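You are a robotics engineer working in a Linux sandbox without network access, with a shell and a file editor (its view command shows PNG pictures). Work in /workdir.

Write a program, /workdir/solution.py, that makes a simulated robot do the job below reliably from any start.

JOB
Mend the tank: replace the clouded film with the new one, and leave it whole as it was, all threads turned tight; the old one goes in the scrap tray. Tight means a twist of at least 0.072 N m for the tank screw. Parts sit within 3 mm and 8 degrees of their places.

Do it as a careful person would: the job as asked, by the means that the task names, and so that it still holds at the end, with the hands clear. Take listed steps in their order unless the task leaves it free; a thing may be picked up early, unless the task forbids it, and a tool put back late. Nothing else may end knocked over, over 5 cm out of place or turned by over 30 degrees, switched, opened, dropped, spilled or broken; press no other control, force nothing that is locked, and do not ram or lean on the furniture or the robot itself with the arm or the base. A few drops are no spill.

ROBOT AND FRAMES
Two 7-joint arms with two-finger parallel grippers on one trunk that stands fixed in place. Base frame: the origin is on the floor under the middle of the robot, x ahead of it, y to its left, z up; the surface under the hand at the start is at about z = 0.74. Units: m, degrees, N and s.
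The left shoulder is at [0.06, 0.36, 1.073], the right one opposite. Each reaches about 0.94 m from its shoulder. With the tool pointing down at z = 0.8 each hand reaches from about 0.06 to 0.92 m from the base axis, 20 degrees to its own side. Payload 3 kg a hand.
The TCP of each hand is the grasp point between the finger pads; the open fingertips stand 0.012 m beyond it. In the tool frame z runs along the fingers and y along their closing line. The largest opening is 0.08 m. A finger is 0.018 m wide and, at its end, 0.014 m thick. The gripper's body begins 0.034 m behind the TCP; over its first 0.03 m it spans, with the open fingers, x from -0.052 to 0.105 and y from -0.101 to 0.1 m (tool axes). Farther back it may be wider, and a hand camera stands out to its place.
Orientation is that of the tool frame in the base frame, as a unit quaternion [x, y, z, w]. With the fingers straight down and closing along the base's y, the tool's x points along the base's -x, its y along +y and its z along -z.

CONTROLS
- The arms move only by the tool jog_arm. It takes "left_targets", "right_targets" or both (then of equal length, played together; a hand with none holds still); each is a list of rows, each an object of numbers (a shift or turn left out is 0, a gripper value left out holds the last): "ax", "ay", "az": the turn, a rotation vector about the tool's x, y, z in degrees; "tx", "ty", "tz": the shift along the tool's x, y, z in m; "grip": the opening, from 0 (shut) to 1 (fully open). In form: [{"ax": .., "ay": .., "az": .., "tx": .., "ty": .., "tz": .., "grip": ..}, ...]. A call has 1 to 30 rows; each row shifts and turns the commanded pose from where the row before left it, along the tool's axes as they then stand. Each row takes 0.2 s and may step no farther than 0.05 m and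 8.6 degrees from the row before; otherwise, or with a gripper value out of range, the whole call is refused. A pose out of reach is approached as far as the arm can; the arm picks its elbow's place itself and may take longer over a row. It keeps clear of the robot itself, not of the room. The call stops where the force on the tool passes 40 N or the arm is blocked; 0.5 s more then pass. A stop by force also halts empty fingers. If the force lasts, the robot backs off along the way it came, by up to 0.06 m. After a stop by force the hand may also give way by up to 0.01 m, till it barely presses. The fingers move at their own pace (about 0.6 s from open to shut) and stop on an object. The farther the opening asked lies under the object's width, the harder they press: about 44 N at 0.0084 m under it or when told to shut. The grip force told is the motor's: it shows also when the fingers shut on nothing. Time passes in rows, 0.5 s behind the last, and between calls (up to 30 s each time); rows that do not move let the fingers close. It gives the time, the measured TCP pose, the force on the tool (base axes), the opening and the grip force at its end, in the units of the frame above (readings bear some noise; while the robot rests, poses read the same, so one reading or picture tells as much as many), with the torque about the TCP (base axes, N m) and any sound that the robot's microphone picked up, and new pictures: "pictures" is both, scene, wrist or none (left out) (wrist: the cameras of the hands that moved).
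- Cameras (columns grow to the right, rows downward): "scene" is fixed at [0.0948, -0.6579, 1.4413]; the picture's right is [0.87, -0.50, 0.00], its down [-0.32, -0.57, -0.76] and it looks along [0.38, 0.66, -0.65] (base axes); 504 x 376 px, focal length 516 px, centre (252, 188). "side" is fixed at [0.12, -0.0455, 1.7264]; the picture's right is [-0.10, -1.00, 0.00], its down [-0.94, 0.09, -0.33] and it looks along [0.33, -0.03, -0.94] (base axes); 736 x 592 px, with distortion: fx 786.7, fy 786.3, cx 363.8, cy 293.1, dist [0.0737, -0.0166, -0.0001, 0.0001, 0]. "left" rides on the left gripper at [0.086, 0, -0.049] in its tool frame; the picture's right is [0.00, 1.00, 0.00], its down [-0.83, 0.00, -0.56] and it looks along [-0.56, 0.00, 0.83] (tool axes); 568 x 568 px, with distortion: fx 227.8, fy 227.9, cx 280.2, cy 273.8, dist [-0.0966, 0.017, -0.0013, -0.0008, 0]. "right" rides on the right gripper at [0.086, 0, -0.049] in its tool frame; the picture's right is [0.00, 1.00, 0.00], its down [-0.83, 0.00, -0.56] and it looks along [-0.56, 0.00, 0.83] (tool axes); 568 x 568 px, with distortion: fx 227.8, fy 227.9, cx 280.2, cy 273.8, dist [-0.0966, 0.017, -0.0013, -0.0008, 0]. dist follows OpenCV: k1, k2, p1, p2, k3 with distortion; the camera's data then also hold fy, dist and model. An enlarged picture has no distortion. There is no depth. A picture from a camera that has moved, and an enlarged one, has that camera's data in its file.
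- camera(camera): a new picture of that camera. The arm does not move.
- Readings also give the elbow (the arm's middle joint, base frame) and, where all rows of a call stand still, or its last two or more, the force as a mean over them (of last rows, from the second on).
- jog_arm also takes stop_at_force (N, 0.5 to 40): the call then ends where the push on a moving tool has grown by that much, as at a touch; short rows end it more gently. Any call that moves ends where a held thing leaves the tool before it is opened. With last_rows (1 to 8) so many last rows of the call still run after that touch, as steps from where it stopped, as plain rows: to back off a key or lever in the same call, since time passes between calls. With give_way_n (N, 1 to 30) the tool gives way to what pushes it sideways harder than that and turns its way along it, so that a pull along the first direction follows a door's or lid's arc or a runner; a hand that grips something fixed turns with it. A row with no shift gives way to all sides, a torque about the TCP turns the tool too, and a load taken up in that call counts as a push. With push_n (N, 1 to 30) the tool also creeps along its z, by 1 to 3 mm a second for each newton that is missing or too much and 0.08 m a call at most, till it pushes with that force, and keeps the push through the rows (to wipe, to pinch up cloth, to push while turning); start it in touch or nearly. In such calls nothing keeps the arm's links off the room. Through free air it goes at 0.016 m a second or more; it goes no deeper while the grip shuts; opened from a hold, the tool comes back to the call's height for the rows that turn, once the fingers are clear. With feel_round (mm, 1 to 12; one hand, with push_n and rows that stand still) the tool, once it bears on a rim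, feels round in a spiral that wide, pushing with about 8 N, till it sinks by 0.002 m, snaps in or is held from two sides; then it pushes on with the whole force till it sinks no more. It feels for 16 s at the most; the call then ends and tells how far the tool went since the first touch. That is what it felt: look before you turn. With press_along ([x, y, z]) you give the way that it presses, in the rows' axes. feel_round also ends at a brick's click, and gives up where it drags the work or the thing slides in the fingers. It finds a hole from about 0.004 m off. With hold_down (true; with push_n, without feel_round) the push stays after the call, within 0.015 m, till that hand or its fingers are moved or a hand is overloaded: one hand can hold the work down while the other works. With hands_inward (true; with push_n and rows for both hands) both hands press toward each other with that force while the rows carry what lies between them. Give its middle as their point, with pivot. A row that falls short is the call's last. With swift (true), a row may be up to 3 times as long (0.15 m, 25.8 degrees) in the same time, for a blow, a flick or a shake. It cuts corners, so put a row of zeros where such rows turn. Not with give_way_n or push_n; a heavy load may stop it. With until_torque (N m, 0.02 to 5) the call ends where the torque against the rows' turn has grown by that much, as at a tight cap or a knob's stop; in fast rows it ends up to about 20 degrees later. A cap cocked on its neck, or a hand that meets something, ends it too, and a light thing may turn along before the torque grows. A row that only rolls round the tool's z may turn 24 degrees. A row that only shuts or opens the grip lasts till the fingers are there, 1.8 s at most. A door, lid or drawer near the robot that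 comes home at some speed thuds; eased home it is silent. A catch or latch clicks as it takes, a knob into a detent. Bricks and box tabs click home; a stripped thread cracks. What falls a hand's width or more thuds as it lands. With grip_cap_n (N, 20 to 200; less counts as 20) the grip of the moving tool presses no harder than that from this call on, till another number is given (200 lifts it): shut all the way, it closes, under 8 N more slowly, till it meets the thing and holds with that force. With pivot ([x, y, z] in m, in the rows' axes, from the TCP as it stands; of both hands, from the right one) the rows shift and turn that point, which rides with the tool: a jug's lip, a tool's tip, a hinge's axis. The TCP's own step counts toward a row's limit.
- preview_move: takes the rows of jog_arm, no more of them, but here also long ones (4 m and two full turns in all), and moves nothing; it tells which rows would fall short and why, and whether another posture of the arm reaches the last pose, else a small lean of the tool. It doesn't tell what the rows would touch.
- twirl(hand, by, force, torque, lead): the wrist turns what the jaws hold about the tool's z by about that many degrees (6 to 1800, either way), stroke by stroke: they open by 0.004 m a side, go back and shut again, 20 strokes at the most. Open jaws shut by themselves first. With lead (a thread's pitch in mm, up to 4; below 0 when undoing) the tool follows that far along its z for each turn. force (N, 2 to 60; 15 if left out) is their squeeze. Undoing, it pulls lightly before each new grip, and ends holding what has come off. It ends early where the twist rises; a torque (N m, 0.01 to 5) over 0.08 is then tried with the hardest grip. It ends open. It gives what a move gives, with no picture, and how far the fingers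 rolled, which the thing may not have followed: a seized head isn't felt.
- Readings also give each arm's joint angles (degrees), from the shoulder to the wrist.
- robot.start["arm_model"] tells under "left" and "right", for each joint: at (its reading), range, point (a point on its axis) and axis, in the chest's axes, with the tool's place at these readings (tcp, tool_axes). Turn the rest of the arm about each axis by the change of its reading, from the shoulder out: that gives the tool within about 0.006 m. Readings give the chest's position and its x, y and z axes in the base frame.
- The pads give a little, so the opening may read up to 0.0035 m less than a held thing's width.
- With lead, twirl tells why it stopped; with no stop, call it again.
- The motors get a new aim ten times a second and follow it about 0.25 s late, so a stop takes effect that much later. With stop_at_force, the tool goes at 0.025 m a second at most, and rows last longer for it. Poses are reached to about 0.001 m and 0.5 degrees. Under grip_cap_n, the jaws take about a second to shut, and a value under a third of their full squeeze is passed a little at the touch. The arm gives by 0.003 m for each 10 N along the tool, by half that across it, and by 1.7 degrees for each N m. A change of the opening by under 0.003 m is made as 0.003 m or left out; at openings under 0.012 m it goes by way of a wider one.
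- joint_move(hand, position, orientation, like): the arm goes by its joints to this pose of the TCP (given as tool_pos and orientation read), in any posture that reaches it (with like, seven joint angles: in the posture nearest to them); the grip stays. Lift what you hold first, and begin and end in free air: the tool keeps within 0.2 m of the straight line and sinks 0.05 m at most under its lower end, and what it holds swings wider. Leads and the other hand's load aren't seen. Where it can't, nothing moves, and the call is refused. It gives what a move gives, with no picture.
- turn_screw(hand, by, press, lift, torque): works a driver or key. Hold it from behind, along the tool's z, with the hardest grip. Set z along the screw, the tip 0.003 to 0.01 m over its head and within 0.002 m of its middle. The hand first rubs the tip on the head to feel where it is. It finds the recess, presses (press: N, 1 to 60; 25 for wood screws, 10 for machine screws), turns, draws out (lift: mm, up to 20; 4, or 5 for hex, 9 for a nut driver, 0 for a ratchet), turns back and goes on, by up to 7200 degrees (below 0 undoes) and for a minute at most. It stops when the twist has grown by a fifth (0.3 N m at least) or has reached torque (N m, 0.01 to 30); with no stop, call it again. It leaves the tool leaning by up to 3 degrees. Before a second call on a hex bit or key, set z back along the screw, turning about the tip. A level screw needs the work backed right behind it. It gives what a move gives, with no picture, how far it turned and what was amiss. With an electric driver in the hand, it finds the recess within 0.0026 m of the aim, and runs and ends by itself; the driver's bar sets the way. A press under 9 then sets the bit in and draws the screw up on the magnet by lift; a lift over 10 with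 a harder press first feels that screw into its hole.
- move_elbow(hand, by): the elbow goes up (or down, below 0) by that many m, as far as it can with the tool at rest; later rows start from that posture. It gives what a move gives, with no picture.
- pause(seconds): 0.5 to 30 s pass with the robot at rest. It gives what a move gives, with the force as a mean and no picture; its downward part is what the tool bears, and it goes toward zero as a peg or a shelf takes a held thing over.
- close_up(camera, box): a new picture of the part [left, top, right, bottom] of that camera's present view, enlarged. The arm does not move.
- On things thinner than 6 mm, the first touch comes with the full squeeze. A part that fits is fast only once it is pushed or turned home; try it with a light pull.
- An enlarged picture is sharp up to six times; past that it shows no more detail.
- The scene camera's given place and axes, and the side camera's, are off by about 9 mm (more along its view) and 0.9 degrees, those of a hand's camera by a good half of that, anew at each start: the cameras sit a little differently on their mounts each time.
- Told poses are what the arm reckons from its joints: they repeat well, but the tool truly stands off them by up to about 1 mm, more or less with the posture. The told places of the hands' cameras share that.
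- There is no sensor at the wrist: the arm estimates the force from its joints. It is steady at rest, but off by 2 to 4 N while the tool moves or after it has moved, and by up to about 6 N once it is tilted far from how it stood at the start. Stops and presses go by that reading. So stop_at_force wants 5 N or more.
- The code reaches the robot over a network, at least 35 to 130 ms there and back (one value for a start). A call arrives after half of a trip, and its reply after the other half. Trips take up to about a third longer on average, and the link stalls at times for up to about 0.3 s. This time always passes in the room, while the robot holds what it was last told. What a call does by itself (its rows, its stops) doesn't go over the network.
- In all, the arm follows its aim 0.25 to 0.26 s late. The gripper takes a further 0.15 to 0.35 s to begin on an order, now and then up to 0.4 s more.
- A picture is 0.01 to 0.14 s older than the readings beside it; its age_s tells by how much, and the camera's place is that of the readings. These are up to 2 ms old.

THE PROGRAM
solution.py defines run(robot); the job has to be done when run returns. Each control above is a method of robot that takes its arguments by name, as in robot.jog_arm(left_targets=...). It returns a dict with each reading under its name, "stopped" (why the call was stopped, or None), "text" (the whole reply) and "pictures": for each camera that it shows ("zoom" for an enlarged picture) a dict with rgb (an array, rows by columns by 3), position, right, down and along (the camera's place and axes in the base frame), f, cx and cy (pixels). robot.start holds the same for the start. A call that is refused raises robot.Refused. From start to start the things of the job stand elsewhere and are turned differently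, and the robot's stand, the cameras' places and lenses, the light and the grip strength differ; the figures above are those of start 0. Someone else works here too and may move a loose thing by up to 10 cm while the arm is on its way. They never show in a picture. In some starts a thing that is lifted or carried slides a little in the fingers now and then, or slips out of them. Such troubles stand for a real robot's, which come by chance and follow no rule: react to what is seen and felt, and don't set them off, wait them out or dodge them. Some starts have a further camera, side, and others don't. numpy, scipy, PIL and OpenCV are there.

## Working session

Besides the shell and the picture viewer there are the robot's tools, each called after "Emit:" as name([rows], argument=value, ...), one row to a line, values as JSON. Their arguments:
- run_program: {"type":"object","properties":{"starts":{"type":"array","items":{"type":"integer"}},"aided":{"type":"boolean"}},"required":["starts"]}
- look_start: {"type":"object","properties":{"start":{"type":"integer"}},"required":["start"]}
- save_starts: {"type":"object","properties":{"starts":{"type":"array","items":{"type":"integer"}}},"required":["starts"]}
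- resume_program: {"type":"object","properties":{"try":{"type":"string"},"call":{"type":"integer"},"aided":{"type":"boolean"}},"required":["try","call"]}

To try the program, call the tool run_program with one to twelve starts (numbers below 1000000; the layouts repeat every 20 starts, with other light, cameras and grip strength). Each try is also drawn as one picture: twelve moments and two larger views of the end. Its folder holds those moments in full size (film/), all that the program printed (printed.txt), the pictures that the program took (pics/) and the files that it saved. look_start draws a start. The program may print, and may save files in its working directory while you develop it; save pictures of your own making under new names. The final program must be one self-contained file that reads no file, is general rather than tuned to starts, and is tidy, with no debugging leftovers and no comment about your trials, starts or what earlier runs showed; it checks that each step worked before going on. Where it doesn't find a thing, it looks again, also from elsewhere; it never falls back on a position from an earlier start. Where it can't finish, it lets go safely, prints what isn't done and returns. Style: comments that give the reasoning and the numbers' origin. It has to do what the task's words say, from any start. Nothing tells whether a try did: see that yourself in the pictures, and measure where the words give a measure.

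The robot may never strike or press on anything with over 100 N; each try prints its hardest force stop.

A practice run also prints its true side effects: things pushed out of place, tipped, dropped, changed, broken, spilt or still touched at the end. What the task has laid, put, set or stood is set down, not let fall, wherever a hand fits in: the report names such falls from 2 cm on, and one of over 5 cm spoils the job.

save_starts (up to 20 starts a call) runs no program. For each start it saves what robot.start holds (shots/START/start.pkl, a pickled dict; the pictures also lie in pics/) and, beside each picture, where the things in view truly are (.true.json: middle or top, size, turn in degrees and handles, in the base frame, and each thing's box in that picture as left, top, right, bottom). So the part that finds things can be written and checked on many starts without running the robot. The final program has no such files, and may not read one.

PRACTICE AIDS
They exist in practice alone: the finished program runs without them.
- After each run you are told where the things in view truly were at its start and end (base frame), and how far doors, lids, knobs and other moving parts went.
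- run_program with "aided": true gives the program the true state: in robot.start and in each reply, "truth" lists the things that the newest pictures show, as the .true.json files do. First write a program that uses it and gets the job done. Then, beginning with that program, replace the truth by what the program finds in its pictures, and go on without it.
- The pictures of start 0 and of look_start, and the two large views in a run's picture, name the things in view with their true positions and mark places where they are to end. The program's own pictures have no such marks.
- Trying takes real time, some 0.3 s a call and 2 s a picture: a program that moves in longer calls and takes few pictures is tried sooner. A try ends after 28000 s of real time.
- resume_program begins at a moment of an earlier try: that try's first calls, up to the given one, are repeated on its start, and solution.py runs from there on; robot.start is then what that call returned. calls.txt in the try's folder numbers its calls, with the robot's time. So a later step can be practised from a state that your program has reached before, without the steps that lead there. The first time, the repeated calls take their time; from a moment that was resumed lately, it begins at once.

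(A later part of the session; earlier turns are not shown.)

```bash
cd /workdir && cat dev/p5_job.py
```

```text
# ---------------------------------------------------------------------------
# The job
# ---------------------------------------------------------------------------
STROKE = (-180, 20)                      # the left hand's yaw at the two ends of a stroke on a screw
MID_STROKE = -80
SCREW_GAPE = 15 * MM                     # the fingers' opening between strokes
CLEAR_Z = BODY_TOP + PIN_H + 9 * MM      # a part's foot this high clears the pins even if it sags on the way
RING_UP = FILM_H + RING_H                # the ring's top face over the body's
FED = SCREW_TIP - HEAD_H / 2 - THREAD    # the tip's depth in the ring when it stands on its thread
TIGHT = 0.072                            # N m, as the job asks
# Where a screw's tip is tried, in steps along the tool's x and y.  The camera tells y better than x.
TAPS = sorted(((x, y, 0) for x in range(-2, 3) for y in (-1, 0, 1)), key=lambda t: np.hypot(0.7 * t[0], t[1]))
IN_HAND = pose((0, 0, HEAD_IN_HAND))
SCREW_CARRY_Z = BODY_TOP + RING_UP + 42 * MM       # the TCP this high keeps a held screw 9 mm over the others' heads
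SEARCH_Z = 0.87                          # the fingertips pass 12 mm over the screwdriver, the board's tallest thing
# Places on the board, in the tank's frame: x to the left, y toward the robot.
PARKING = (-0.02, 0.145, 0)              # the free field before the tank
SPARE = (0.015, 0.145, 0)                # room for a screw there, inside the parked ring's window
SCREWDRIVER = (-0.167, 0.195, 0)
ATTEMPTS = 6


class Job:
    def __init__(self, robot):
        self.left, self.right = Hand(robot, 'left'), Hand(robot, 'right')
        self.tank = None                 # the body's top face, as last seen
        self.ring = None                 # the ring's top face, on the tank or off it
        self.strip = None
        self.last_held = None            # where a screw was last known to be in the fingers
        self.head_z = {}                 # the TCP's height when it touches each screw's head, screwed home

    # -- finding -------------------------------------------------------------
    def find_tank(self):
        hand = self.left
        self.right.rest(0.0)
        for x, y in ((0.42, 0.3), (0.42, 0.12), (0.55, 0.3)):
            hand.travel(upright((x, y, 1.06)), 1.06)
            for M in RING.spot(hand.view()):
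                self.tank = facing(M, pose(R=rot('z', 90)))
                return
        raise Trouble('no tank is in sight')

    def calibrate(self, hand):
        """Find the camera's true mount by looking at the ring from six sides, 0.14 m off."""
        s = hand.inward
        for _ in range(3):
            ring = raised(self.tank, RING_UP)
            middle = ring[:3, 3]
            hand.mount, views, poses = np.eye(4), [], []
            for R in (rot('z', -20 * s), rot('z', 60 * s), rot('z', 130 * s), rot('z', 90 * s) @ rot('y', 18),
                      rot('x', 20 * s), rot('y', -15)):
                hand.fly(pose(middle - R @ DOWN @ (0, 0, 0.14), R @ DOWN))
                view = hand.view(carry(ring, corners(HALF_L + 0.015, HALF_W + 0.015)) if views else None)
                guesses = [ring] + [facing(M, ring) for M in RING.spot(view)]
                M, share = max((RING.fit(view, guess, 20 * MM) for guess in guesses), key=lambda fit: fit[1])
                dbg_fit(view, RING, ring, M, share)  #DBG
                if share > GOOD_FIT + 0.1:
                    views.append(view)
                    poses.append(M)
                    hand.mount, ring, spread = solve_mount(views, poses)
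                    middle = ring[:3, 3]
            if len(views) >= 4:
                dbg('CAL', hand.side, len(views), 'mount', vec(hand.mount), 'ring', vec(ring), 'spread %.2f' % (spread * 1000))  #DBG
                if spread < 0.6 * MM:                      # sound fits agree within 0.3 mm
                    self.ring, self.tank = ring, raised(level(ring), -RING_UP)
                    return
            hand.rest(self.tank[1, 3])
            self.find_tank()
        raise Trouble(f'the {hand.side} camera does not show the clamp ring clearly')

    def search(self, hand, part, near):
        """Look for a part from several places around the point `near`."""
        for shift in ((0, 0, 0), (-0.08, -0.08 * hand.inward, 0.06), (-0.08, 0.08 * hand.inward, 0.06)):
            hand.look_from(np.array([*near[:2], 0.97]) + shift, 0, 0.95)
            for rough in part.spot(hand.view()):
                view = hand.view(carry(rough, corners(0.125, 0.085)))
                for lean in [(0, 0)] + [(12, 0), (-12, 0), (0, 8), (0, -8)] * bool(part.grips):
                    M, share = part.fit(view, rough @ pose(R=rot('xy', lean)), 14 * MM)
                    dbg_fit(view, part, rough, M, share)  #DBG
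                    if share > GOOD_FIT + 0.1:
                        return M
        raise Trouble(f'the {part.name} is nowhere in sight')

    def locate(self, hand, part, M):
        """The pose of a part that should be at M: as seen from here, or else after a search."""
        found = hand.see(part, M)
        return facing(self.search(hand, part, M[:3, 3]), M) if found is None else found

    # -- moving parts --------------------------------------------------------
    def awkwardness(self, hand, G):
        """How ill a hand pose suits the arm and the room; each term is 1 where it starts to matter."""
        roll = abs(hand.yaw(G) - 70 * hand.inward) / 160
        reach = max(hand.span(G) - 0.74, CRAMPED + 0.015 - hand.span(G)) / 0.03
        gripper = carry(G, [(0.105, 0, -0.05), (0, 0.1, -0.05), (0, -0.1, -0.05)])
        leaflet = (gripper[:, 0].max() - self.tank[0, 3] - 0.11) / 0.02
        beside = (np.abs(carry(inv(self.tank), G[:3, 3])[:2]) - (HALF_L, HALF_W)).max()
        tank = (0.04 - beside) / 0.005 if G[2, 3] < self.tank[2, 3] + TIP else 0
        return roll ** 2 + max(reach, 0) + max(leaflet, 0) + max(tank, 0) + 5 * self.near_screwdriver(G)

    def near_screwdriver(self, G):
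        """Whether the screwdriver stands under the gripper's body or within 25 mm of it."""
        x, y, _ = carry(inv(G) @ self.tank, SCREWDRIVER)
        return -0.077 < x < 0.13 and abs(y) < 0.125

    def choose_grip(self, hand, part, M, rank):
        """The part's pose (of its two) and the grip: the easiest, or the next one after it."""
        choices = [(P, grip) for P in (M, M @ HALF_TURN) for grip in part.grips]
        if part is OLD_FILM:
            # The tab on the right, or in the tray the far one, away from the screwdriver.
            choices.sort(key=lambda c: (c[0] @ c[1])[:2, 3] @ (-3, 1))
        else:
            choices.sort(key=lambda c: self.awkwardness(hand, c[0] @ c[1]))
        dbg('GRIPS', [(round(hand.yaw(P @ g)), round(self.awkwardness(hand, P @ g), 2)) for P, g in choices])  #DBG
        return choices[rank % 2]

    def pick_up(self, hand, part, M, grip):
        """Take a part that lies at M, and lift it clear.  Returns its pose in the hand."""
        hand.grip(part.gape)
        hand.travel(raised(M @ grip, 25 * MM), CLEAR_Z + 50 * MM)
        M = hand.see(part, M)
        if M is None:
            raise Trouble(f'the {part.name} is no longer where it was')
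        G = (level(M) if tilt(M) < 1 else M) @ grip
        hand.fly(G @ pose((0, 0, -14 * MM)))
        if not hand.reach(G):
            raise Trouble(f'the fingers met something on their way to the {part.name}')
        if not hand.holds(part.width, hand.grip(0)):
            raise Trouble(f'the fingers missed the {part.name}')
        # The free end may sag, so the lift is checked by eye before the part goes sideways.
        held = inv(grip)
        for _ in range(3):
            foot = carry(hand.pose @ held, corners(z=-part.thickness))[:, 2].min()
            lifted = raised(hand.aim, max(CLEAR_Z - foot, 5 * MM))
            self.hold_on(hand, part, hand.go(lifted, step=4 * MM, stop_at_force=15))
            held = self.in_hand(hand, part, held)
            if carry(hand.pose @ held, corners(z=-part.thickness))[:, 2].min() > CLEAR_Z - 3 * MM:
                return held
            holes = [(*xy, 0) for xy in SCREW_XY]
            if part is RING and (carry(hand.pose @ held, holes) - carry(M, holes))[:, 2].min() < 2 * THREAD:
                break                                      # a screw still has its thread and holds that corner down
        raise Trouble(f'the {part.name} does not come up freely')

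    @staticmethod
    def hold_on(hand, part, moved):
        if not moved or hand.opening < part.width - 2.7 * MM:
            raise Trouble(f'the {part.name} slipped or was held back')

    @staticmethod
    def in_hand(hand, part, held):
        """The part's pose in the hand, which was `held` before it could slide."""
        for off in (5 * MM, 15 * MM):
            M = hand.see(part, hand.pose @ held, off)
            if M is not None:
                dbg('HELD', part.name, vec(inv(held) @ inv(hand.pose) @ M))  #DBG
                return inv(hand.pose) @ M
        raise Trouble(f'the {part.name} is not seen in the hand')

    def put_down(self, hand, part, held, goal):
        """Carry the part over the goal, see how it sits in the fingers now, and lower it.

        If it comes to rest too high, as on a pin, it is lifted and tried a little to the side.
        Returns None when it is down, or else its pose in the hand, which still holds it up."""
        height = CLEAR_Z + part.thickness - goal[2, 3]
        # The board slides under about 11 N, so a brush against the tank has to stop the hand before that.
        if not hand.fly(raised(goal, height) @ inv(held), step=0.025, pivot=held[:3, 3], stop_at_force=9):
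            self.hold_on(hand, part, hand.go(raised(hand.aim, 10 * MM), step=4 * MM, stop_at_force=15))
            return self.in_hand(hand, part, held)
        for aside in (0, 0, 0.8 * MM, -0.8 * MM):
            held = self.in_hand(hand, part, held)
            down = goal @ pose((0, aside, 0)) @ inv(held)
            self.hold_on(hand, part, hand.fly(raised(down, min(height, 20 * MM)), step=0.015))
            dbg('AIM', part.name, vec(inv(goal) @ hand.pose @ held))  #DBG
            landed = hand.go(raised(down, -0.5 * MM), step=2 * MM, stop_at_force=8)
            M = hand.see(part, hand.pose @ held)
            dbg('LANDED', part.name, landed, None if M is None else vec(inv(goal) @ M))  #DBG
            if M is not None and carry(M, corners())[:, 2].max() < goal[2, 3] + 4 * MM:
                hand.grip(part.gape)
                hand.fly(raised(hand.aim, 25 * MM))
                return None
            self.hold_on(hand, part, hand.go(raised(down, height), step=4 * MM))
        return self.in_hand(hand, part, held)

    def move(self, hand, part, M, find_goal, is_home, refuge=None):
        """Move a part that lies at M.  `find_goal` gives its goal for its pose and the chosen grip.

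        A part that won't go down at its goal waits at the `refuge` while the goal is measured anew."""
        for attempt in range(ATTEMPTS):
            try:
                M, grip = self.choose_grip(hand, part, M, attempt // 3)
                goal = find_goal(M, grip, attempt)
                held = self.put_down(hand, part, self.pick_up(hand, part, M, grip), goal)
                if held is not None and refuge is not None:
                    print(f'the {part.name} does not go down; putting it back')
                    goal = min(refuge, refuge @ HALF_TURN, key=lambda P: self.awkwardness(hand, P @ grip))
                    held = self.put_down(hand, part, held, goal)
                if held is not None:
                    raise Trouble(f'the {part.name} does not go down')
                M = goal
            except Trouble as trouble:
                print(f'{trouble}; looking again')
                hand.let_go(part.gape)
            M = self.locate(hand, part, M)
            if is_home(M):
                return M
        raise Trouble(f'the {part.name} did not get to its place')

    def over_tank(self, M):
        return np.linalg.norm(M[:2, 3] - self.tank[:2, 3]) < 0.09

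    def measure_tank(self, part, height, hand_pose):
        """See the tank from where the hand will hold the next part, so that the arm's errors cancel."""
        hand = self.left
        M = raised(self.tank, height)
        for _ in range(3):
            hand.travel(raised(M @ hand_pose, 25 * MM), CLEAR_Z + 50 * MM)
            found = hand.see(part, M)
            if found is not None:
                self.tank = raised(level(found), -height)
                return
            M = level(facing(self.search(hand, part, M[:3, 3]), M))
        raise Trouble(f'the {part.name} is not seen from close by')

    def sits(self, M, height):
        seat = raised(self.tank, height)
        dbg('SITS', vec(inv(seat) @ facing(M, seat)))  #DBG
        return gap(facing(M, seat), seat) < 3 * MM

    # -- screws --------------------------------------------------------------
    def over_hole(self, part, M, xy):
        """Bring the left hand over a hole of a part that lies at about M.  Returns its pose as seen from there."""
        hand = self.left
        for _ in range(3):
            above = upright(carry(M, (*xy, TIP + 30 * MM)), MID_STROKE)
            hand.travel(above, above[2, 3])
            found = hand.see(part, M, resting=True)
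            if found is not None:
                return found
            M = facing(self.search(hand, part, M[:3, 3]), M)
        raise Trouble(f'the {part.name} is not seen from close by')

    def over_screw(self, i):
        """Bring the left hand over a screw hole of the ring.  Returns the middle of its mouth."""
        self.ring = self.over_hole(RING, self.ring, SCREW_XY[i])
        return carry(self.ring, (*SCREW_XY[i], 0))

    def touch_head(self, spot, rise):
        """The TCP's height with the shut fingers on a screw's head, which stands about `rise` proud."""
        hand = self.left
        top = upright(spot + (0, 0, TIP + HEAD_H + rise), MID_STROKE)
        above = raised(top, 6 * MM)
        # Aiming 2.5 mm too low makes the arm give way with about 8 N.
        hand.run(hand.line(hand.aim, above) + [0.0] + hand.line(above, raised(top, -2.5 * MM), step=2 * MM))
        while hand.pose[2, 3] < hand.aim[2, 3] + 1.2 * MM and hand.aim[2, 3] > spot[2] + TIP - 2 * MM:
            hand.go(raised(hand.aim, -2 * MM), step=2 * MM)
        z = hand.pose[2, 3]
        hand.run(hand.line(hand.aim, above) + [SCREW_GAPE])
        return z

    def rise(self, i, spot, expected):
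        """How far a screw stands above where it was when home, to about 0.3 mm."""
        return self.touch_head(spot, expected) - self.head_z[i]

    def at_head(self, i, spot, yaw):
        """The hand's pose around a screw's head, the fingertips 1.2 mm over the ring."""
        return upright((*spot[:2], self.head_z[i] - HEAD_H + 1.2 * MM), yaw)

    def regrip(self, low):
        """Steps that let go of a head, roll back clear of the ring, and take the head again at `low`."""
< truncated lines 269-469 >
...se-up of points on the board, from where the camera would be with the hand over them at yaw `side`.

        The hand itself keeps to what the wrist can turn, and away from the leaflet, the trunk and the other arm."""
        yaw = np.clip(self.left.yaw(upright((0, 0, 0), side)), -170, 30)
        place = np.mean(points, 0) + (upright((0, 0, 0), side) - upright((0, 0, 0), yaw))[:3, :3] @ CAMERA[:3, 3]
        x, y = np.clip(place[:2] - self.tank[:2, 3], (-0.2, -0.12), (0.02, 0.35)) + self.tank[:2, 3]
        self.left.look_from((x, y, SEARCH_Z), yaw, SEARCH_Z)
        view = self.left.view(points)
        # The hand's shadow dulls a screw, so the picture is brought up to the board's brightness in plain light.
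        around = view.colours(view.project(np.mean(points, 0) + square(30 * MM, CELL))[None])
        view.rgb *= np.clip(170 / max(np.median(around.max(-1)), 1), 1, 3)
        return view

    def measure_screw(self, view, head, axis):
        """The head and axis of a screw seen in one picture, from two more; None if they show no screw.

        They are taken from the head's side if possible: its recess is crisp, while from the tip's
        side the screw is easily mistaken for its shadow."""
        ray = at_height(view, head, np.arange(TABLE_Z, BODY_TOP + RING_UP + 20 * MM, 0.7 * MM))
        across = unit(np.cross(axis, ray[-1] - ray[0]))
        ways = Rotation.from_rotvec(np.radians(np.arange(-45, 46, 9))[:, None] * across).apply(axis)    # all look alike
        way = np.degrees(np.arctan2(axis[1], axis[0])) if abs(axis[2]) < 0.8 else -50
        eyes, heads, tips = [], [], []
        for turn in (50, -50, 130, -130):
            view = self.look_down(ray, way + turn)
            keep(view, 'side', ray=ray, ways=ways)  #DBG
            fit = free_screw(view, glitter_map(view, head), np.repeat(ray, len(ways), 0), np.tile(ways, (len(ray), 1)))
            if fit:
                eyes.append(view.eye[:3, 3])
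                heads.append(fit[1])
                tips.append(fit[1] + SCREW_TIP * fit[2])
            if len(eyes) == 2:
                (head, miss), (tip, _) = meeting_point(eyes, heads), meeting_point(eyes, tips)
                dbg('MEASURED', len(eyes), head * 1000, unit(tip - head), 'miss %.2f length %.1f' % (miss * 1000, np.linalg.norm(tip - head) * 1000))  #DBG
                floor = BOARD_Z if self.over_board(head) else TABLE_Z
                # Lettering lies flat on the board, and a pin or a corner is too short.
                if (miss > 2 * MM or abs(np.linalg.norm(tip - head) - SCREW_TIP) > 5 * MM
                        or max(head[2], tip[2]) < floor + 2 * MM):
                    return None
                return np.array([*head[:2], max(head[2], floor + HEAD_D / 2)]), unit(tip - head)
        return None

    def over_board(self, point, verge=0.0):
        x, y, _ = carry(inv(self.tank), point)
        return abs(x) < 0.33 + verge and -0.095 - verge < y < 0.235 + verge

    def find_fallen_screw(self):
        """Search the board patch by patch, outward from where a screw was last held.

        Every belt of 0.1 m is seen from two sides, since a screw that points along the view is hard to tell."""
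        self.left.grip(0.08)
        placed = [carry(self.ring, (*xy, SCREW_TIP - self.ring_depth())) for xy in SCREW_XY]
        placed += [carry(self.tank, (*xy, PIN_H - 8 * MM)) for xy in PIN_XY]
        if self.strip is not None:
            placed += [carry(self.strip, (*xy, SCREW_TIP - STRIP_H)) for xy in SOCKET_XY]
        placed = np.array(placed)

        def is_placed(view, head, axis):
            apart = np.linalg.norm(at_height(view, head, placed[:, 2]) - placed, axis=1)
            return abs(axis[2]) > 0.8 and apart.min() < 5 * MM
        patches = [(offset + (shift, shift, 0), yaw)
                   for yaw, shift in ((0, 0), (-90, 35 * MM)) for offset in square(0.63, 0.07)]
        patches.sort(key=lambda patch: (np.linalg.norm(patch[0]) // 0.1, -patch[1], np.linalg.norm(patch[0])))
        for offset, yaw in patches:
            centre = offset + (*self.last_held[:2], BOARD_Z + 4 * MM)
            if not self.over_board(centre, 0.04) or centre[1] < self.tank[1, 3] - 0.22:
                continue
            view = self.look_down(centre + corners(35 * MM, 35 * MM), yaw)
            keep(view, 'tile', centre=centre)  #DBG
            for head, axis in fallen_screws(view, centre):
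                screw = None if is_placed(view, head, axis) else self.measure_screw(view, head, axis)
                if screw and not is_placed(view, *screw):
                    return screw
        raise Lost('a screw is nowhere in sight')

    def highest(self, points):
        """The height of the tallest known thing at these points."""
        def within(M, half):
            return (np.abs(carry(inv(M), points)[:, :2]) < half).all(1)
        outline = within(self.tank, (HALF_L, HALF_W))
        tops = [(BODY_TOP + FILM_H, outline),
                (BODY_TOP + FILM_H + TAB_TOP, within(self.tank, (TAB_X + TAB_T, TAB_HALF_W)) & ~outline),
                (self.ring[2, 3], within(self.ring, (HALF_L, HALF_W)) & ~within(self.ring, WINDOW))]
        if self.strip is not None:
            tops.append((BOARD_Z + STRIP_H, within(self.strip, STRIP_HALF)))
        return max([TABLE_Z] + [z for z, there in tops if there.any()])

    def screw_grips(self, head, axis):
        """Ways to grip a fallen screw with the fingers down, best first: the hand's poses and the gapes.

        A lying screw can be fed only if it is held by the head and points away from the camera.  The other
        grips serve to move it; those square to the board fit along any wall, whichever way the screw lies."""
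        way = np.degrees(np.arctan2(axis[1], axis[0]))
        middle = np.array([*(head + 7.6 * MM * axis)[:2], head[2]])
        if axis[2] < -0.9:
            choices, point, gape = [], head, 18 * MM
        else:
            choices, point, gape = [(head, way, 0, 18 * MM), (head, way + 180, 0, 18 * MM)], middle, 28 * MM
        choices += [(point, heading(self.tank) - turn, shift * MM, gape) for shift in (0, 6, -6) for turn in (180, 90)]
        for point, yaw, shift, gape in choices:
            G = upright(point, yaw) @ pose((shift, 0, -HEAD_IN_HAND - 0.5 * MM))
            fingertips = carry(G, square(1, 0.25) * (9.5 * MM, gape / 2 + 14.5 * MM, 0) + (0, 0, TIP))
            has_room = self.highest(fingertips) < head[2] - MM and not self.near_screwdriver(G)
            wrist_end = -145 if self.left.span(G) < CRAMPED else -190      # less with the elbow in
            if has_room and wrist_end < self.left.yaw(G) < 45:
                yield G, gape

    def take_fallen_screw(self):
        hand = self.left
        head, axis = self.find_fallen_screw()
        self.last_held = head
        if axis[2] > 0.8:
            # One that stands on its head is pushed over, toward the free field.
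            push = 20 * MM * unit((carry(self.tank, SPARE) - head) * (1, 1, 0) + (MM, 0, 0))
            start, end = (upright(head + (0, 0, TIP + 12 * MM) + k * push, MID_STROKE) for k in (-1.2, -0.1))
            hand.grip(0)
            hand.travel(raised(start, 25 * MM), SEARCH_Z)
            if hand.reach(start):
                hand.go(end, step=3 * MM, stop_at_force=7)
            raise Trouble('a screw stood on its head')
        for G, gape in self.screw_grips(head, axis):
            hand.grip(gape)
            hand.travel(raised(G, 15 * MM if head[2] > BODY_TOP else 30 * MM), SCREW_CARRY_Z + 30 * MM)
            if hand.reach(G) and hand.pose[2, 3] < G[2, 3] + 1.5 * MM:
                hand.grip(0)
                self.carry_screw(raised(G, SCREW_CARRY_Z - G[2, 3]), step=6 * MM, stop_at_force=15)
                return
            hand.fly(raised(hand.aim, 20 * MM))
        raise Trouble('the fingers find no room around a screw')

    # -- driving screws in ---------------------------------------------------
    def start_screw(self, i):
        """Drive a screw in to about 0.6 mm short of home, so that the ring can still settle."""
        spot = self.bring_screw(i, self.ring_hole, self.socket)
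        rise = self.rise(i, spot, THREAD)
        if rise < -1.5 * MM:
            raise Trouble('a screw is missing')
        if rise > 1.5 * MM:
            self.turn_screw(i, spot, min(rise - 0.5 * MM, 2.65 * MM) / PITCH)
            if self.rise(i, spot, 1 * MM) > 1.5 * MM:
                raise Trouble('a screw does not take its thread')

    def tighten_screw(self, i):
        """Turn a screw home, prove the twist at the wrist, and go on until the pads slip."""
        hand = self.left
        spot = self.over_screw(i)
        self.turn_screw(i, spot, max(self.rise(i, spot, 0.5 * MM), 0) / PITCH + 0.4)
        if abs(self.rise(i, spot, 0)) > PITCH:
            raise Trouble('a screw is not home')
        hand.run(self.regrip(self.at_head(i, spot, MID_STROKE)))
        squeeze = hand.reading('grasp_force')
        hand.reply = hand.robot.twirl(hand=hand.side, by=360, force=60, torque=TIGHT, lead=PITCH / MM)
        hand.aim = hand.pose
        reason = hand.reply['stopped']
        dbg('TORQUE', i, reason, hand.reply['fingers rolled'], 'squeeze', squeeze)  #DBG
        self.leave_screw()
        # The pads slip at 0.1 to 0.2 N m, by the grip's strength; that adds a safe margin.
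        self.turn_screw(i, spot, 0.6)
        if squeeze < 28:
            self.twist_head(i, spot, 60)
        if 'torque' not in (reason or ''):
            raise Trouble('a screw is not tight yet')

    def each_screw(self, step):
        """Do a step for every screw, crosswise; one that fails doesn't keep the others from it."""
        failed = None
        for i in range(len(SCREW_XY)):
            for attempt in range(ATTEMPTS):
                try:
                    step(i)
                    break
                except Trouble as trouble:
                    print(f'{trouble}; trying again')
                    self.left.let_go(SCREW_GAPE)
                    if attempt == ATTEMPTS - 1 or isinstance(trouble, Lost):
                        failed = trouble
                        break
        if failed:
            raise failed

    # -- the steps -----------------------------------------------------------
    def get_ready(self):
        self.find_tank()
        self.left.rest(self.tank[1, 3])
        self.calibrate(self.right)
        self.right.rest(self.tank[1, 3])
        self.calibrate(self.left)

    def undo_screws(self):
        self.each_screw(self.undo_screw)

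    def park_ring(self):
        """The loose screws hang in the ring and come along; on the board they stand up in it."""
        self.tank = raised(level(self.ring), -RING_UP)
        spot = self.tank @ pose(PARKING)
        spot[2, 3] = BOARD_Z + RING_H

        def find_goal(M, grip, attempt):
            if attempt and self.sits(M, RING_UP):
                self.each_screw(self.loosen_screw)
            return spot
        self.ring = facing(self.move(self.left, RING, self.ring, find_goal,
                                     lambda M: gap(facing(M, spot), spot) < 15 * MM), spot)
        # A screw that had jumped out could lie on the film, so they are counted before that is moved.
        self.last_held = spot[:3, 3]
        self.each_screw(lambda i: self.bring_screw(i, self.ring_hole))

    def scrap_old_film(self):
        hand = self.right
        self.left.rest(self.tank[1, 3])
        tray = self.tank @ pose((-0.2, 0.03, 0))

        def find_goal(*_):
            nonlocal tray
            tray = level(facing(self.search(hand, TRAY, tray[:3, 3]), HALF_TURN))
            return tray @ pose((3 * MM, 0, TRAY_FLOOR + FILM_H - TRAY_H))

        def is_home(M):
            find_goal()
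            inside = carry(inv(tray) @ M, corners(TAB_X, HALF_W))
            return (np.abs(inside[:, :2]) < TRAY_HALF).all() and inside[:, 2].max() < -8 * MM
        self.move(hand, OLD_FILM, raised(self.tank, FILM_H), find_goal, is_home)
        hand.rest(self.tank[1, 3])

    def fit_new_film(self):
        hand = self.left

        def find_goal(M, grip, attempt):
            if not self.over_tank(M):
                hand.grip(NEW_FILM.gape)
                self.measure_tank(BODY, 0, raised(grip, FILM_H))
            return raised(self.tank, FILM_H)
        film = self.search(hand, NEW_FILM, self.tank[:3, 3] + (-0.05, 0.22, 0))
        self.move(hand, NEW_FILM, film, find_goal, lambda M: self.sits(M, FILM_H), level(film))

    def stow_screws(self):
        """Screws that hang in the ring would land on the film and be pushed out, so they wait in the strip."""
        self.left.grip(0.08)
        self.strip = facing(self.search(self.left, STRIP, self.tank[:3, 3] + (-0.15, 0.2, 0)), self.tank)
        self.each_screw(lambda i: self.bring_screw(i, self.socket, self.ring_hole))

    def refit_ring(self):
        def find_goal(M, grip, attempt):
            if not self.over_tank(M):
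                self.measure_tank(NEW_FILM, FILM_H, raised(grip, RING_H))
            return raised(self.tank, RING_UP)
        ring = self.move(self.left, RING, self.ring, find_goal, lambda M: self.sits(M, RING_UP), level(self.ring))
        self.ring = facing(ring, self.tank)

    def return_screws(self):
        self.each_screw(lambda i: self.bring_screw(i, self.ring_hole, self.socket))

    def start_screws(self):
        if self.left.elbow_in:                             # which leaves the wrist too little room for a stroke
            self.left.take_posture(ELBOW_UP)
        self.each_screw(self.start_screw)

    def tighten_screws(self):
        self.each_screw(self.tighten_screw)

    def clear_hands(self):
        for hand in (self.left, self.right):
            if hand.reading('grasp_force') > 10:
                hand.let_go(hand.opening + 8 * MM)
            hand.rest(0.0 if self.tank is None else self.tank[1, 3])


def run(robot):
    robot = Counted(robot)  #DBG
    job = Job(robot)
    steps = [(job.get_ready, 'find the tank'), (job.undo_screws, 'undo the screws'),
             (job.park_ring, 'take the clamp ring off'), (job.scrap_old_film, 'put the clouded film in the tray'),
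             (job.fit_new_film, 'fit the new film'), (job.stow_screws, 'take the screws out of the ring'),
             (job.refit_ring, 'put the clamp ring back'), (job.return_screws, 'put the screws back'),
             (job.start_screws, 'drive the screws in'), (job.tighten_screws, 'tighten the screws')]
    for i, (step, _) in enumerate(steps):
        dbg('STEP', _); save(job, step.__name__)  #DBG
        try:
            step()
        except (Trouble, robot.Refused) as trouble:
            print(f'Stopped: {trouble}. Not done: {", ".join(name for _, name in steps[i:])}.')
            break
    else:
        print('The tank is mended.')
    try:
        job.clear_hands()
    except (Trouble, robot.Refused) as trouble:
        print(f'The hands may not be clear: {trouble}.')
```

```bash
cd /workdir && sed -n 265,475p dev/p5_job.py
```

```text
        return upright((*spot[:2], self.head_z[i] - HEAD_H + 1.2 * MM), yaw)

    def regrip(self, low):
        """Steps that let go of a head, roll back clear of the ring, and take the head again at `low`."""
        hand = self.left
        high = raised(low, 6 * MM)
        here = upright(high[:3, 3], hand.yaw(hand.aim))
        return ([SCREW_GAPE] + hand.line(hand.aim, here) + hand.line(here, high, turn=24)
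                + hand.line(high, low, step=3 * MM) + [0.0])

    def leave_screw(self):
        hand = self.left
        here = upright(hand.aim[:3, 3] + (0, 0, 14 * MM), hand.yaw(hand.aim))
        hand.run([SCREW_GAPE] + hand.line(hand.aim, here) + hand.line(here, upright(here[:3, 3], MID_STROKE), turn=24))

    def turn_screw(self, i, spot, turns):
        """Turn a screw by its head, stroke by stroke; above 0 drives it in."""
        hand = self.left
        start, end = STROKE if turns < 0 else STROKE[::-1]
        count = int(360 * abs(turns) / abs(end - start) + 0.99)
        low, turned = (self.at_head(i, spot, yaw) for yaw in (start, start - 360 * turns / count))
        for _ in range(count):
            if not hand.run(self.regrip(low) + hand.line(low, turned, turn=20)) or not hand.holds(HEAD_D, hand.opening):
                raise Trouble('the fingers lost the screw')
        self.leave_screw()

    def twist_head(self, i, spot, degrees):
        """Twist the shut fingertips on a head under 30 N, which gives more torque than a weak grip does."""
        hand = self.left
        top = upright((*spot[:2], self.head_z[i] - 1 * MM), MID_STROKE + degrees / 2)
        above = raised(top, 8 * MM)
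        hand.run(hand.line(hand.aim, above) + [0.0] + hand.line(above, top, step=2 * MM))
        hand.run([top] * 8 + hand.line(top, upright(top[:3, 3], MID_STROKE - degrees / 2), turn=6), push_n=30)
        hand.aim = hand.pose
        hand.fly(raised(hand.aim, 15 * MM))
        self.leave_screw()

    def undo_screw(self, i):
        spot = self.over_screw(i)
        if i not in self.head_z:
            self.head_z[i] = self.touch_head(spot, 0)
            dbg('HEAD', i, 'z', self.head_z[i], 'vs vision %.2f' % ((self.head_z[i] - spot[2] - TIP - HEAD_H) * 1000))  #DBG
            rise = 0
        else:
            rise = self.rise(i, spot, THREAD / 2)
            if rise < PITCH:
                self.twist_head(i, spot, -60)
        # A free screw rises no more, so the turning is proved by touch just short of that.
        if rise < 2.5 * MM:
            self.turn_screw(i, spot, -(3.1 * MM - rise) / PITCH)
            rise = self.rise(i, spot, 3.1 * MM)
        if rise < 2.5 * MM:
            raise Trouble('a screw does not come loose')
        self.turn_screw(i, spot, -max(THREAD - rise, 0) / PITCH - 0.7)

    def loosen_screw(self, i):
        self.turn_screw(i, self.over_screw(i), -1)

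    def ring_depth(self):
        """How deep a loose screw stands in the ring: on its thread, or on the board."""
        return FED if self.over_tank(self.ring) else RING_H

    def ring_hole(self, i):
        """Bring the left hand over a hole.  Returns its mouth, and how deep a loose screw stands in it."""
        return self.over_screw(i), self.ring_depth()

    def socket(self, i):
        """The same for a socket of the strip."""
        self.strip = self.over_hole(STRIP, self.strip, SOCKET_XY[i])
        return carry(self.strip, (*SOCKET_XY[i], 0)), STRIP_H

    def head_in(self, mouth, depth):
        """The head of the screw in the hole under the hand, or None if it is empty."""
        return standing_screw(self.left.view([mouth, mouth + (0, 0, 12 * MM)]), mouth, depth)

    def take_screw(self, head):
        """Lift a screw out of its hole."""
        hand = self.left
        G = upright(head, MID_STROKE) @ inv(IN_HAND)
        hand.grip(SCREW_GAPE)
        hand.fly(raised(G, 12 * MM))
        if not hand.reach(G) or not hand.holds(HEAD_D, hand.grip(0)):
            raise Trouble('the fingers missed a screw')
        self.carry_screw(raised(G, STRIP_H + 5 * MM), step=4 * MM)

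    def keep_screw(self):
        self.last_held = self.left.pose[:3, 3]
        if not self.left.holds(HEAD_D, self.left.opening):
            raise Trouble('a screw is no longer held by its head')

    def carry_screw(self, *poses, **options):
        arrived = self.left.go(*poses, **options)
        self.keep_screw()
        if not arrived:
            raise Trouble('a screw was held back')

    def carry_across(self, end, height):
        """Take the held screw up to `height` at least, across, and down to the end pose."""
        height = max(height, self.left.aim[2, 3])
        self.carry_screw(*(raised(M, height - M[2, 3]) for M in (self.left.aim, end)), end, step=0.025)

    def see_screw(self):
        hand = self.left
        held = held_screw(hand.view(carry(hand.pose, [(0, 0, HEAD_IN_HAND), (0, 0, 20 * MM)])))
        if held is None:
            raise Trouble('a screw is not seen in the fingers')
        return held

    def straighten_screw(self, held):
        """Swing a screw that points away from the camera into line with the fingers, against the tank's side.

        The hand leans so that the tip meets the wall at 40 degrees or more, and then comes upright
        over the wall's edge.  The head rises meanwhile, so that the tip needn't slide far."""
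        if held[0, 2] > 0 or held[0, 3] > 3 * MM:
            raise Trouble('a screw lies badly in the fingers')
        edge = self.tank @ pose((0, HALF_W, RING_UP if self.over_tank(self.ring) else FILM_H))
        start, *way = (upright(carry(edge, (0, out * MM, up * MM)), heading(edge) - 90) @ pose(R=rot('y', pitch))
                       @ pose(-held[:3, 3]) for out, up, pitch in ((20, 8, 33), (9, 10.5, 33), (2, 11, 0), (12, 11, 0)))
        self.carry_across(start, SCREW_CARRY_Z)
        self.carry_screw(*way, step=1.5 * MM, pivot=held[:3, 3], stop_at_force=12)

    def feed_screw(self, mouth, depth):
        """Carry the held screw to a hole, and feed it in until it stands on the bottom, `depth` down."""
        hand = self.left
        hole = upright(mouth + (0, 0, SCREW_TIP), MID_STROKE)          # a screw with its tip in the mouth
        over = raised(hole, 5 * MM) @ inv(IN_HAND)
        height = over[2, 3] + 12 * MM                                  # over the other screws' heads
        self.carry_across(over, height)

        def press(place, start, end):
            """How deep the tip gets, to about 1.4 mm; arm and pads give way with 2 N a millimetre."""
            hand.go(*(raised(place, -z) @ inv(held) for z in (start, end)), step=2 * MM, stop_at_force=20)
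            self.keep_screw()
            dbg('TAP', tap, 'aim %.1f' % (end * 1000), 'got %.2f' % ((hole[2, 3] - (hand.pose @ held)[2, 3]) * 1000))  #DBG
            return hole[2, 3] - (hand.pose @ held)[2, 3]
        for tap in TAPS:
            held = self.see_screw()
            if tilt(held) > 15:
                self.straighten_screw(held)
                self.carry_across(over, SCREW_CARRY_Z)
                held = self.see_screw()
            if tilt(held) > 15:
                raise Trouble('a screw does not swing into line')
            place = hole @ pose(np.multiply(tap, 1.1 * MM))
            hand.reckon(0.8)
            # A tip that meets the rim either stops the hand or swings aside.  The stub at the tip is
            # thinner than the thread, so it takes a second light push to show that both are in.
            if (press(place, -3 * MM, 3 * MM) > 1.4 * MM and angle_between(self.see_screw(), held) < 7
                    and press(place, 3 * MM, 6 * MM) > 4 * MM):
                break
            self.carry_screw(raised(place, 5 * MM) @ inv(held), step=4 * MM)
        else:
            raise Trouble('a screw does not go into its hole')
        # On through the film, whose hole may lie a little aside.  A screw that is let fall the last
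        # bit can bounce out again, so it is held until it stands on the bottom.
        for tap in TAPS:
            down = press(place @ pose(np.multiply(tap, 0.7 * MM)), 5.5 * MM, depth + 1.5 * MM) > depth - 1.8 * MM
            if down:
                break
        hand.grip(SCREW_GAPE)
        hand.fly(upright(mouth + (0, 0, TIP + 30 * MM), MID_STROKE))
        if not down:
            # The camera may have misjudged the screw's reach, or a leaning finger met the ring first.
            # A touch tells whether the screw really stands on the film, 3.9 mm too high.
            proud = SCREW_TIP - depth
            excess = self.touch_head(mouth, proud - HEAD_H / 2) - (mouth[2] + proud + HEAD_H / 2 + TIP)
            dbg('EXCESS %.2f' % (excess * 1000))  #DBG
            hand.fly(upright(mouth + (0, 0, TIP + 30 * MM), MID_STROKE))
            if excess > 2.5 * MM:
                self.take_screw(mouth + (0, 0, proud + excess))
                raise Trouble('a screw does not go down')
        if self.head_in(mouth, depth) is None:
            raise Trouble('a screw did not stay in its hole')

    def bring_screw(self, i, target, source=None):
        """See to it that a screw stands in the target hole: from the source, or from where it fell."""
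        mouth, depth = target(i)
        if self.head_in(mouth, depth) is None:
            head = None if source is None else self.head_in(*source(i))
            try:
                if head is None:
                    self.take_fallen_screw()
                else:
                    self.take_screw(head)
                self.feed_screw(mouth, depth)
            except Trouble:
                self.set_aside()
                raise
        return mouth

    # -- fallen screws -------------------------------------------------------
    def set_aside(self):
        """Lay a screw that is still in the fingers where there is room to take it anew.

        The hand turns so that one that pointed toward the camera can next be taken from its other end."""
        hand = self.left
        if hand.loaded:
            spot = upright((*carry(self.tank, SPARE)[:2], SCREW_CARRY_Z), 30)
            if hand.go(raised(hand.aim, SCREW_CARRY_Z - hand.aim[2, 3]), step=4 * MM, stop_at_force=15):
                hand.go(spot, step=0.025)
            self.last_held = hand.pose[:3, 3]
            hand.let_go(hand.opening + 8 * MM)

    def look_down(self, points, side):
        """A close-up of points on the board, from where the camera would be with the hand over them at yaw `side`.

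        The hand itself keeps to what the wrist can turn, and away from the leaflet, the trunk and the other arm."""
        yaw = np.clip(self.left.yaw(upright((0, 0, 0), side)), -170, 30)
        place = np.mean(points, 0) + (upright((0, 0, 0), side) - upright((0, 0, 0), yaw))[:3, :3] @ CAMERA[:3, 3]
        x, y = np.clip(place[:2] - self.tank[:2, 3], (-0.2, -0.12), (0.02, 0.35)) + self.tank[:2, 3]
        self.left.look_from((x, y, SEARCH_Z), yaw, SEARCH_Z)
```

```bash
cd /workdir && cat dev/p1_geom.py dev/p4_hand.py
```

```text
from itertools import combinations

import cv2
import numpy as np
from scipy.ndimage import gaussian_filter1d
from scipy.optimize import least_squares
from scipy.spatial.transform import Rotation

MM = 0.001

# ---------------------------------------------------------------------------
# Sizes.  Parts were measured in close-ups; the hand's come from its data sheet.
# A part's frame has its origin in the middle of its top face, x along its long
# side and z up.  Poses are 4 x 4 matrices in the base frame.
# ---------------------------------------------------------------------------
TABLE_Z = 0.74
BOARD_Z = TABLE_Z + 9 * MM
HALF_L, HALF_W = 88 * MM, 56 * MM        # body, film frame and ring share this outline
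BODY_H, FILM_H, RING_H = 26 * MM, 3 * MM, 8 * MM
BODY_TOP = BOARD_Z + BODY_H
WINDOW = (70 * MM, 38 * MM)
SCREW_XY = [(50 * MM, 47 * MM), (-50 * MM, -47 * MM), (50 * MM, -47 * MM), (-50 * MM, 47 * MM)]  # crosswise
PIN_XY = [(79 * MM, 0.0), (-79 * MM, 0.0)]
HOLE_R, PIN_H = 3.1 * MM, 14 * MM     # pins and screws are 5 mm thick, which leaves 0.6 mm of play
HEAD_D, HEAD_H, PITCH = 8.5 * MM, 4 * MM, 0.8 * MM
SCREW_TIP = 17.3 * MM                    # from the middle of a screw's head to its tip
THREAD = 3.4 * MM                        # a screw rises this far before it comes free
TAB_X, TAB_HALF_W, TAB_T, TAB_TOP = 104 * MM, 13 * MM, 4 * MM, 12.7 * MM
TRAY_HALF, TRAY_H, TRAY_FLOOR = (117.5 * MM, 75 * MM), 22 * MM, 4 * MM
STRIP_HALF, STRIP_H, SOCKET_R = (63 * MM, 12 * MM), 10 * MM, 2.85 * MM     # the strip that holds loose screws
SOCKET_XY = [(x * MM, 0.0) for x in (51, 17, -17, -51)]
TIP = 12 * MM                            # the fingertips stand this far beyond the TCP
HEAD_IN_HAND = TIP - 4 * MM              # a carried screw's head lies wholly on the pads
DOWN = np.diag([-1.0, 1.0, -1.0])        # fingers down, closing along the base's y


def pose(p=(0, 0, 0), R=None):
    M = np.eye(4)
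    M[:3, 3] = p
    if R is not None:
        M[:3, :3] = R
    return M


def rot(axis, degrees):
    return Rotation.from_euler(axis, degrees, degrees=True).as_matrix()


def nudge(v):
    """The pose of a shift v[:3] (m) and a rotation vector v[3:] (rad)."""
    return pose(v[:3], Rotation.from_rotvec(v[3:]).as_matrix())


def raised(M, dz):
    return pose((0, 0, dz)) @ M


def upright(p, yaw=0.0):
    """The hand's pose with the fingers straight down, turned by `yaw` about the vertical."""
    return pose(p, rot('z', yaw) @ DOWN)


def carry(M, points):
    return np.asarray(points, float) @ M[:3, :3].T + M[:3, 3]


def inv(M):
    return np.linalg.inv(M)


def heading(M):
    """Where the x axis points, in degrees about the vertical."""
    return np.degrees(np.arctan2(M[1, 0], M[0, 0]))


def tilt(M):
    return np.degrees(np.arccos(np.clip(abs(M[2, 2]), 0, 1)))


def level(M):
    return pose(M[:3, 3], rot('z', heading(M)))


def wrap(degrees, period=360):
    return (degrees + period / 2) % period - period / 2


def angle_between(A, B):
    return np.degrees(Rotation.from_matrix(A[:3, :3].T @ B[:3, :3]).magnitude())


def corners(half_x=HALF_L, half_y=HALF_W, z=0.0):
    return np.array([[half_x, half_y, z], [-half_x, half_y, z], [-half_x, -half_y, z], [half_x, -half_y, z]])


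def gap(A, B):
    """How far the corners of a frame-shaped part move between two poses."""
    return np.linalg.norm(carry(A, corners()) - carry(B, corners()), axis=1).max()


HALF_TURN = pose(R=rot('z', 180))        # every part looks and fits the same after it


def facing(M, like):
    """M or M after half a turn, whichever is nearer to `like`."""
    return M if M[:3, 0] @ like[:3, 0] >= 0 else M @ HALF_TURN


# The hand camera in the tool frame, as the data sheet gives it (columns: right, down, along).
CAMERA = pose((0.086, 0, -0.049), np.array([[0, -0.828, -0.5607], [1, 0, 0], [0, -0.5607, 0.828]]))
CAMERA[:3, :3] = Rotation.from_matrix(CAMERA[:3, :3]).as_matrix()


# ---------------------------------------------------------------------------
# A hand: moving, gripping and looking
# ---------------------------------------------------------------------------
GOOD_FIT = 0.65                          # true fits find 0.75 to 1 of the edges, false ones under 0.55
# With the elbow up or out, the arm folds only far enough to work 0.3 m from its shoulder.  The angles
# are the left arm's, from its model, at the place where it changes its posture.
CRAMPED = 0.315
ELBOW_UP, ELBOW_IN = (0, -35, 0, 148, 0, 67, 0), (-70, -60, 52, 144, 44, 88, -41)


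class Trouble(Exception):
    """A step could not be finished."""


class Lost(Trouble):
    """A thing is not found even after a full search, so trying again is no use."""


class Hand:
    """Rows add up on the commanded pose, which the robot doesn't tell: `aim` keeps track of it."""

    def __init__(self, robot, side):
        self.robot, self.side = robot, side
        self.inward = -1 if side == 'left' else 1      # the sign of y toward the other hand
        self.shoulder = np.array([0.06, -0.36 * self.inward])
        self.lens = robot.start['pictures'].get(side)  # the last whole picture, for its lens data
        self.mount = np.eye(4)
        self.reply = robot.start
        self.aim = self.pose

    def reading(self, name):
        return np.array(self.reply[f'{self.side}_{name}'], float)

    @property
    def pose(self):
        return pose(self.reading('tool_pos'), Rotation.from_quat(self.reading('orientation')).as_matrix())

    @property
    def opening(self):
        return float(self.reading('opening'))

    def yaw(self, M):
        """The hand's turn about the vertical, counted the way round that the wrist can go.

        The last joint's range is centred on a turn of about 70 degrees toward the other hand."""
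        return 70 * self.inward + wrap(heading(pose(R=M[:3, :3] @ DOWN)) - 70 * self.inward)

    def line(self, start, end, step=0.04, turn=8.0, pivot=(0, 0, 0)):
        """Poses from start to end, at most `step` m and `turn` degrees apart.

        The point `pivot` of the tool frame goes straight."""
        yaws = self.yaw(start), self.yaw(end)
        leans = [rot('z', -y) @ M[:3, :3] for y, M in zip(yaws, (start, end))]
        swing = Rotation.from_matrix(leans[0].T @ leans[1]).as_rotvec()
        origin, shift = carry(start, pivot), carry(end, pivot) - carry(start, pivot)
        degrees = abs(yaws[1] - yaws[0]) + np.degrees(np.linalg.norm(swing))
        length = np.linalg.norm(shift) + np.radians(degrees) * np.linalg.norm(pivot)
        count = int(max(length / step, degrees / turn) + 0.999) or 1
        turns = [rot('z', yaws[0] + s * (yaws[1] - yaws[0])) @ leans[0] @ Rotation.from_rotvec(s * swing).as_matrix()
                 for s in np.arange(1, count + 1) / count]
        return [pose(origin + (i + 1) / count * shift - R @ pivot, R) for i, R in enumerate(turns)]

    def rows(self, steps):
        """Rows for a list of steps: poses to pass through, and openings (m) to wait for."""
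        rows, last = [], self.aim
        for step in steps:
            if np.ndim(step):
                change = inv(last) @ step
                numbers = [*change[:3, 3], *Rotation.from_matrix(change[:3, :3]).as_rotvec(degrees=True)]
                rows.append({k: round(float(n), 7) for k, n in zip(('tx', 'ty', 'tz', 'ax', 'ay', 'az'), numbers)
                             if abs(n) > 1e-7})
                last = step
            else:
                rows.append({'grip': step / 0.08})
        return rows, last

    def run(self, steps, **options):
        """Play the steps.  Returns whether they ran to their end."""
        for first in range(0, len(steps), 30):
            rows, last = self.rows(steps[first:first + 30])
            self.reply = self.robot.jog_arm(**{f'{self.side}_targets': rows}, **options)
            self.aim = last
            dbg_move(self, rows, options)  #DBG
            if self.reply['stopped'] or self.off_aim(12 * MM, 4):
                self.aim = self.pose
                return False
        return True

    def off_aim(self, distance, degrees):
        return (np.linalg.norm(self.pose[:3, 3] - self.aim[:3, 3]) > distance
                or angle_between(self.pose, self.aim) > degrees)

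    def go(self, *poses, step=0.04, pivot=(0, 0, 0), **options):
        """Move along straight lines through the poses.  Returns whether the hand got there."""
        ends = [self.aim, *poses]
        return self.run([M for a, b in zip(ends, ends[1:]) for M in self.line(a, b, step, pivot=pivot)],
                        **options)

    def reckon(self, trust):
        """In free air the hand is where it is told to be, within the joints' friction of about 0.5 mm.

        So the reckoning of the commanded pose moves toward the reading, by the share `trust`."""
        change = inv(self.aim) @ self.pose
        self.aim = self.aim @ nudge(trust * np.r_[change[:3, 3], Rotation.from_matrix(change[:3, :3]).as_rotvec()])

    def fly(self, *poses, **options):
        """A move through free air, which is corrected if it ends off its aim."""
        arrived = self.go(*poses, **options)
        if arrived and self.off_aim(1.5 * MM, 0.7):
            self.reckon(1)
            arrived = self.go(poses[-1], **options)
        self.reckon(0.3)
        return arrived

    def span(self, M):
        """How far a pose is from the shoulder, seen from above."""
        return np.linalg.norm(M[:2, 3] - self.shoulder)

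    @property
    def elbow_in(self):
        """Whether the elbow stands well to the trunk's side of the line from the shoulder to the hand."""
        (x, y), (elbow_x, elbow_y) = self.pose[:2, 3] - self.shoulder, self.reading('elbow')[:2] - self.shoulder
        return self.inward * (x * elbow_y - y * elbow_x) > 0.12 * self.span(self.pose)

    def take_posture(self, angles):
        """Change the arm's posture, in free air before the shoulder."""
        free = upright((0.42, self.shoulder[1], 1.1))
        self.fly(raised(self.aim, free[2, 3] - self.aim[2, 3]), free)
        like = [angle if i % 2 else -self.inward * angle for i, angle in enumerate(angles)]
        self.reply = self.robot.joint_move(hand=self.side, position=free[:3, 3].tolist(), like=like,
                                           orientation=Rotation.from_matrix(free[:3, :3]).as_quat().tolist())
        self.aim = self.pose
        dbg('POSTURE', self.reading('joint angles'), self.reply['stopped'])  #DBG

    def travel(self, end, height):
        """With empty fingers up to `height`, across, and down to the end pose."""
        def cross():
            return self.fly(*(raised(M, max(0.0, height - M[2, 3])) for M in (self.aim, end)), end)
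        cramped = self.span(end) < CRAMPED
        # The arm picks its own posture, and over many moves its first joint can wind up to the stop at 164 degrees.
        if cramped and not self.elbow_in or abs(self.reading('joint angles')[0]) > 125:
            self.take_posture(ELBOW_IN if cramped else ELBOW_UP)
        arrived = cross()
        if not self.reply['stopped'] and gap(self.pose, end) > 5 * MM:
            self.take_posture(ELBOW_IN if cramped else ELBOW_UP)
            arrived = cross()
        if not arrived:
            raise Trouble(f'the {self.side} hand could not get to {np.round(end[:3, 3], 2)}')

    def look_from(self, point, yaw, height):
        """Bring the camera to a place, or a little farther ahead where the arm would be cramped there."""
        x, y, z = point
        nearest = np.sqrt(max((CRAMPED + 0.025) ** 2 - (y - self.shoulder[1]) ** 2, 0))
        self.travel(upright((max(x, self.shoulder[0] + nearest), y, z), yaw), height)

    def reach(self, G):
        """Go down gently to a grip.  A touch within 2 mm of it is only the fingertips meeting the bottom."""
        return self.go(G, step=2 * MM, stop_at_force=8) or np.linalg.norm(self.pose[:3, 3] - G[:3, 3]) < 2 * MM

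    def grip(self, opening):
        self.run([opening])
        return self.opening

    @staticmethod
    def holds(width, opening):
        """Whether shut fingers have a thing of that width; the pads give by about 0.7 mm."""
        return abs(opening - width + 0.7 * MM) < 2 * MM

    @property
    def loaded(self):
        return self.reading('grasp_force') > 10 and self.opening > 2 * MM

    def let_go(self, gape):
        """Lower what the fingers may still hold until it rests, open them and rise."""
        if self.loaded:
            self.go(raised(self.aim, BOARD_Z + TIP - self.aim[2, 3]), step=3 * MM, stop_at_force=7)
        self.grip(gape)
        self.fly(raised(self.aim, 40 * MM))

    def rest(self, y):
        """Out of the other hand's way, 0.4 m to this hand's side of the work at y."""
        self.travel(upright((0.38, y - 0.4 * self.inward, 1.05)), 0.95)

    def view(self, points=None):
        """A picture from the hand's camera, enlarged to the given points as far as it shows them."""
        self.reply = self.robot.pause(seconds=0.5)     # the picture may be older than the reading
        if points is not None and self.lens:
            whole = View(self.lens, self.mount)
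            whole.told = self.pose @ CAMERA
            size = whole.rgb.shape[0] - 1
            u = np.clip(whole.project(points), 0, size)
            half = max(np.ptp(u, axis=0).max() / 2 + 25, 48)       # sharp up to six times
            if half < 0.4 * size:
                middle = np.clip((u.min(0) + u.max(0)) / 2, half, size - half)
                box = [int(n) for n in (*(middle - half), *(middle + half))]
                reply = self.robot.close_up(camera=self.side, box=box)
                dbg_pic(self, reply)  #DBG
                return View(reply['pictures']['zoom'], self.mount, self.opening)
        reply = self.robot.camera(camera=self.side)
        dbg_pic(self, reply)  #DBG
        self.lens = reply['pictures'][self.side]
        return View(self.lens, self.mount, self.opening)

    def see(self, part, M, off=5 * MM, resting=False):
        """The pose of a part that should be within `off` of M, or None if it isn't seen there."""
        view = self.view(carry(M, part.points))
        found, share = part.fit(view, M, off, resting)
        dbg_fit(view, part, M, found, share)  #DBG
        return found if share > GOOD_FIT else None
```

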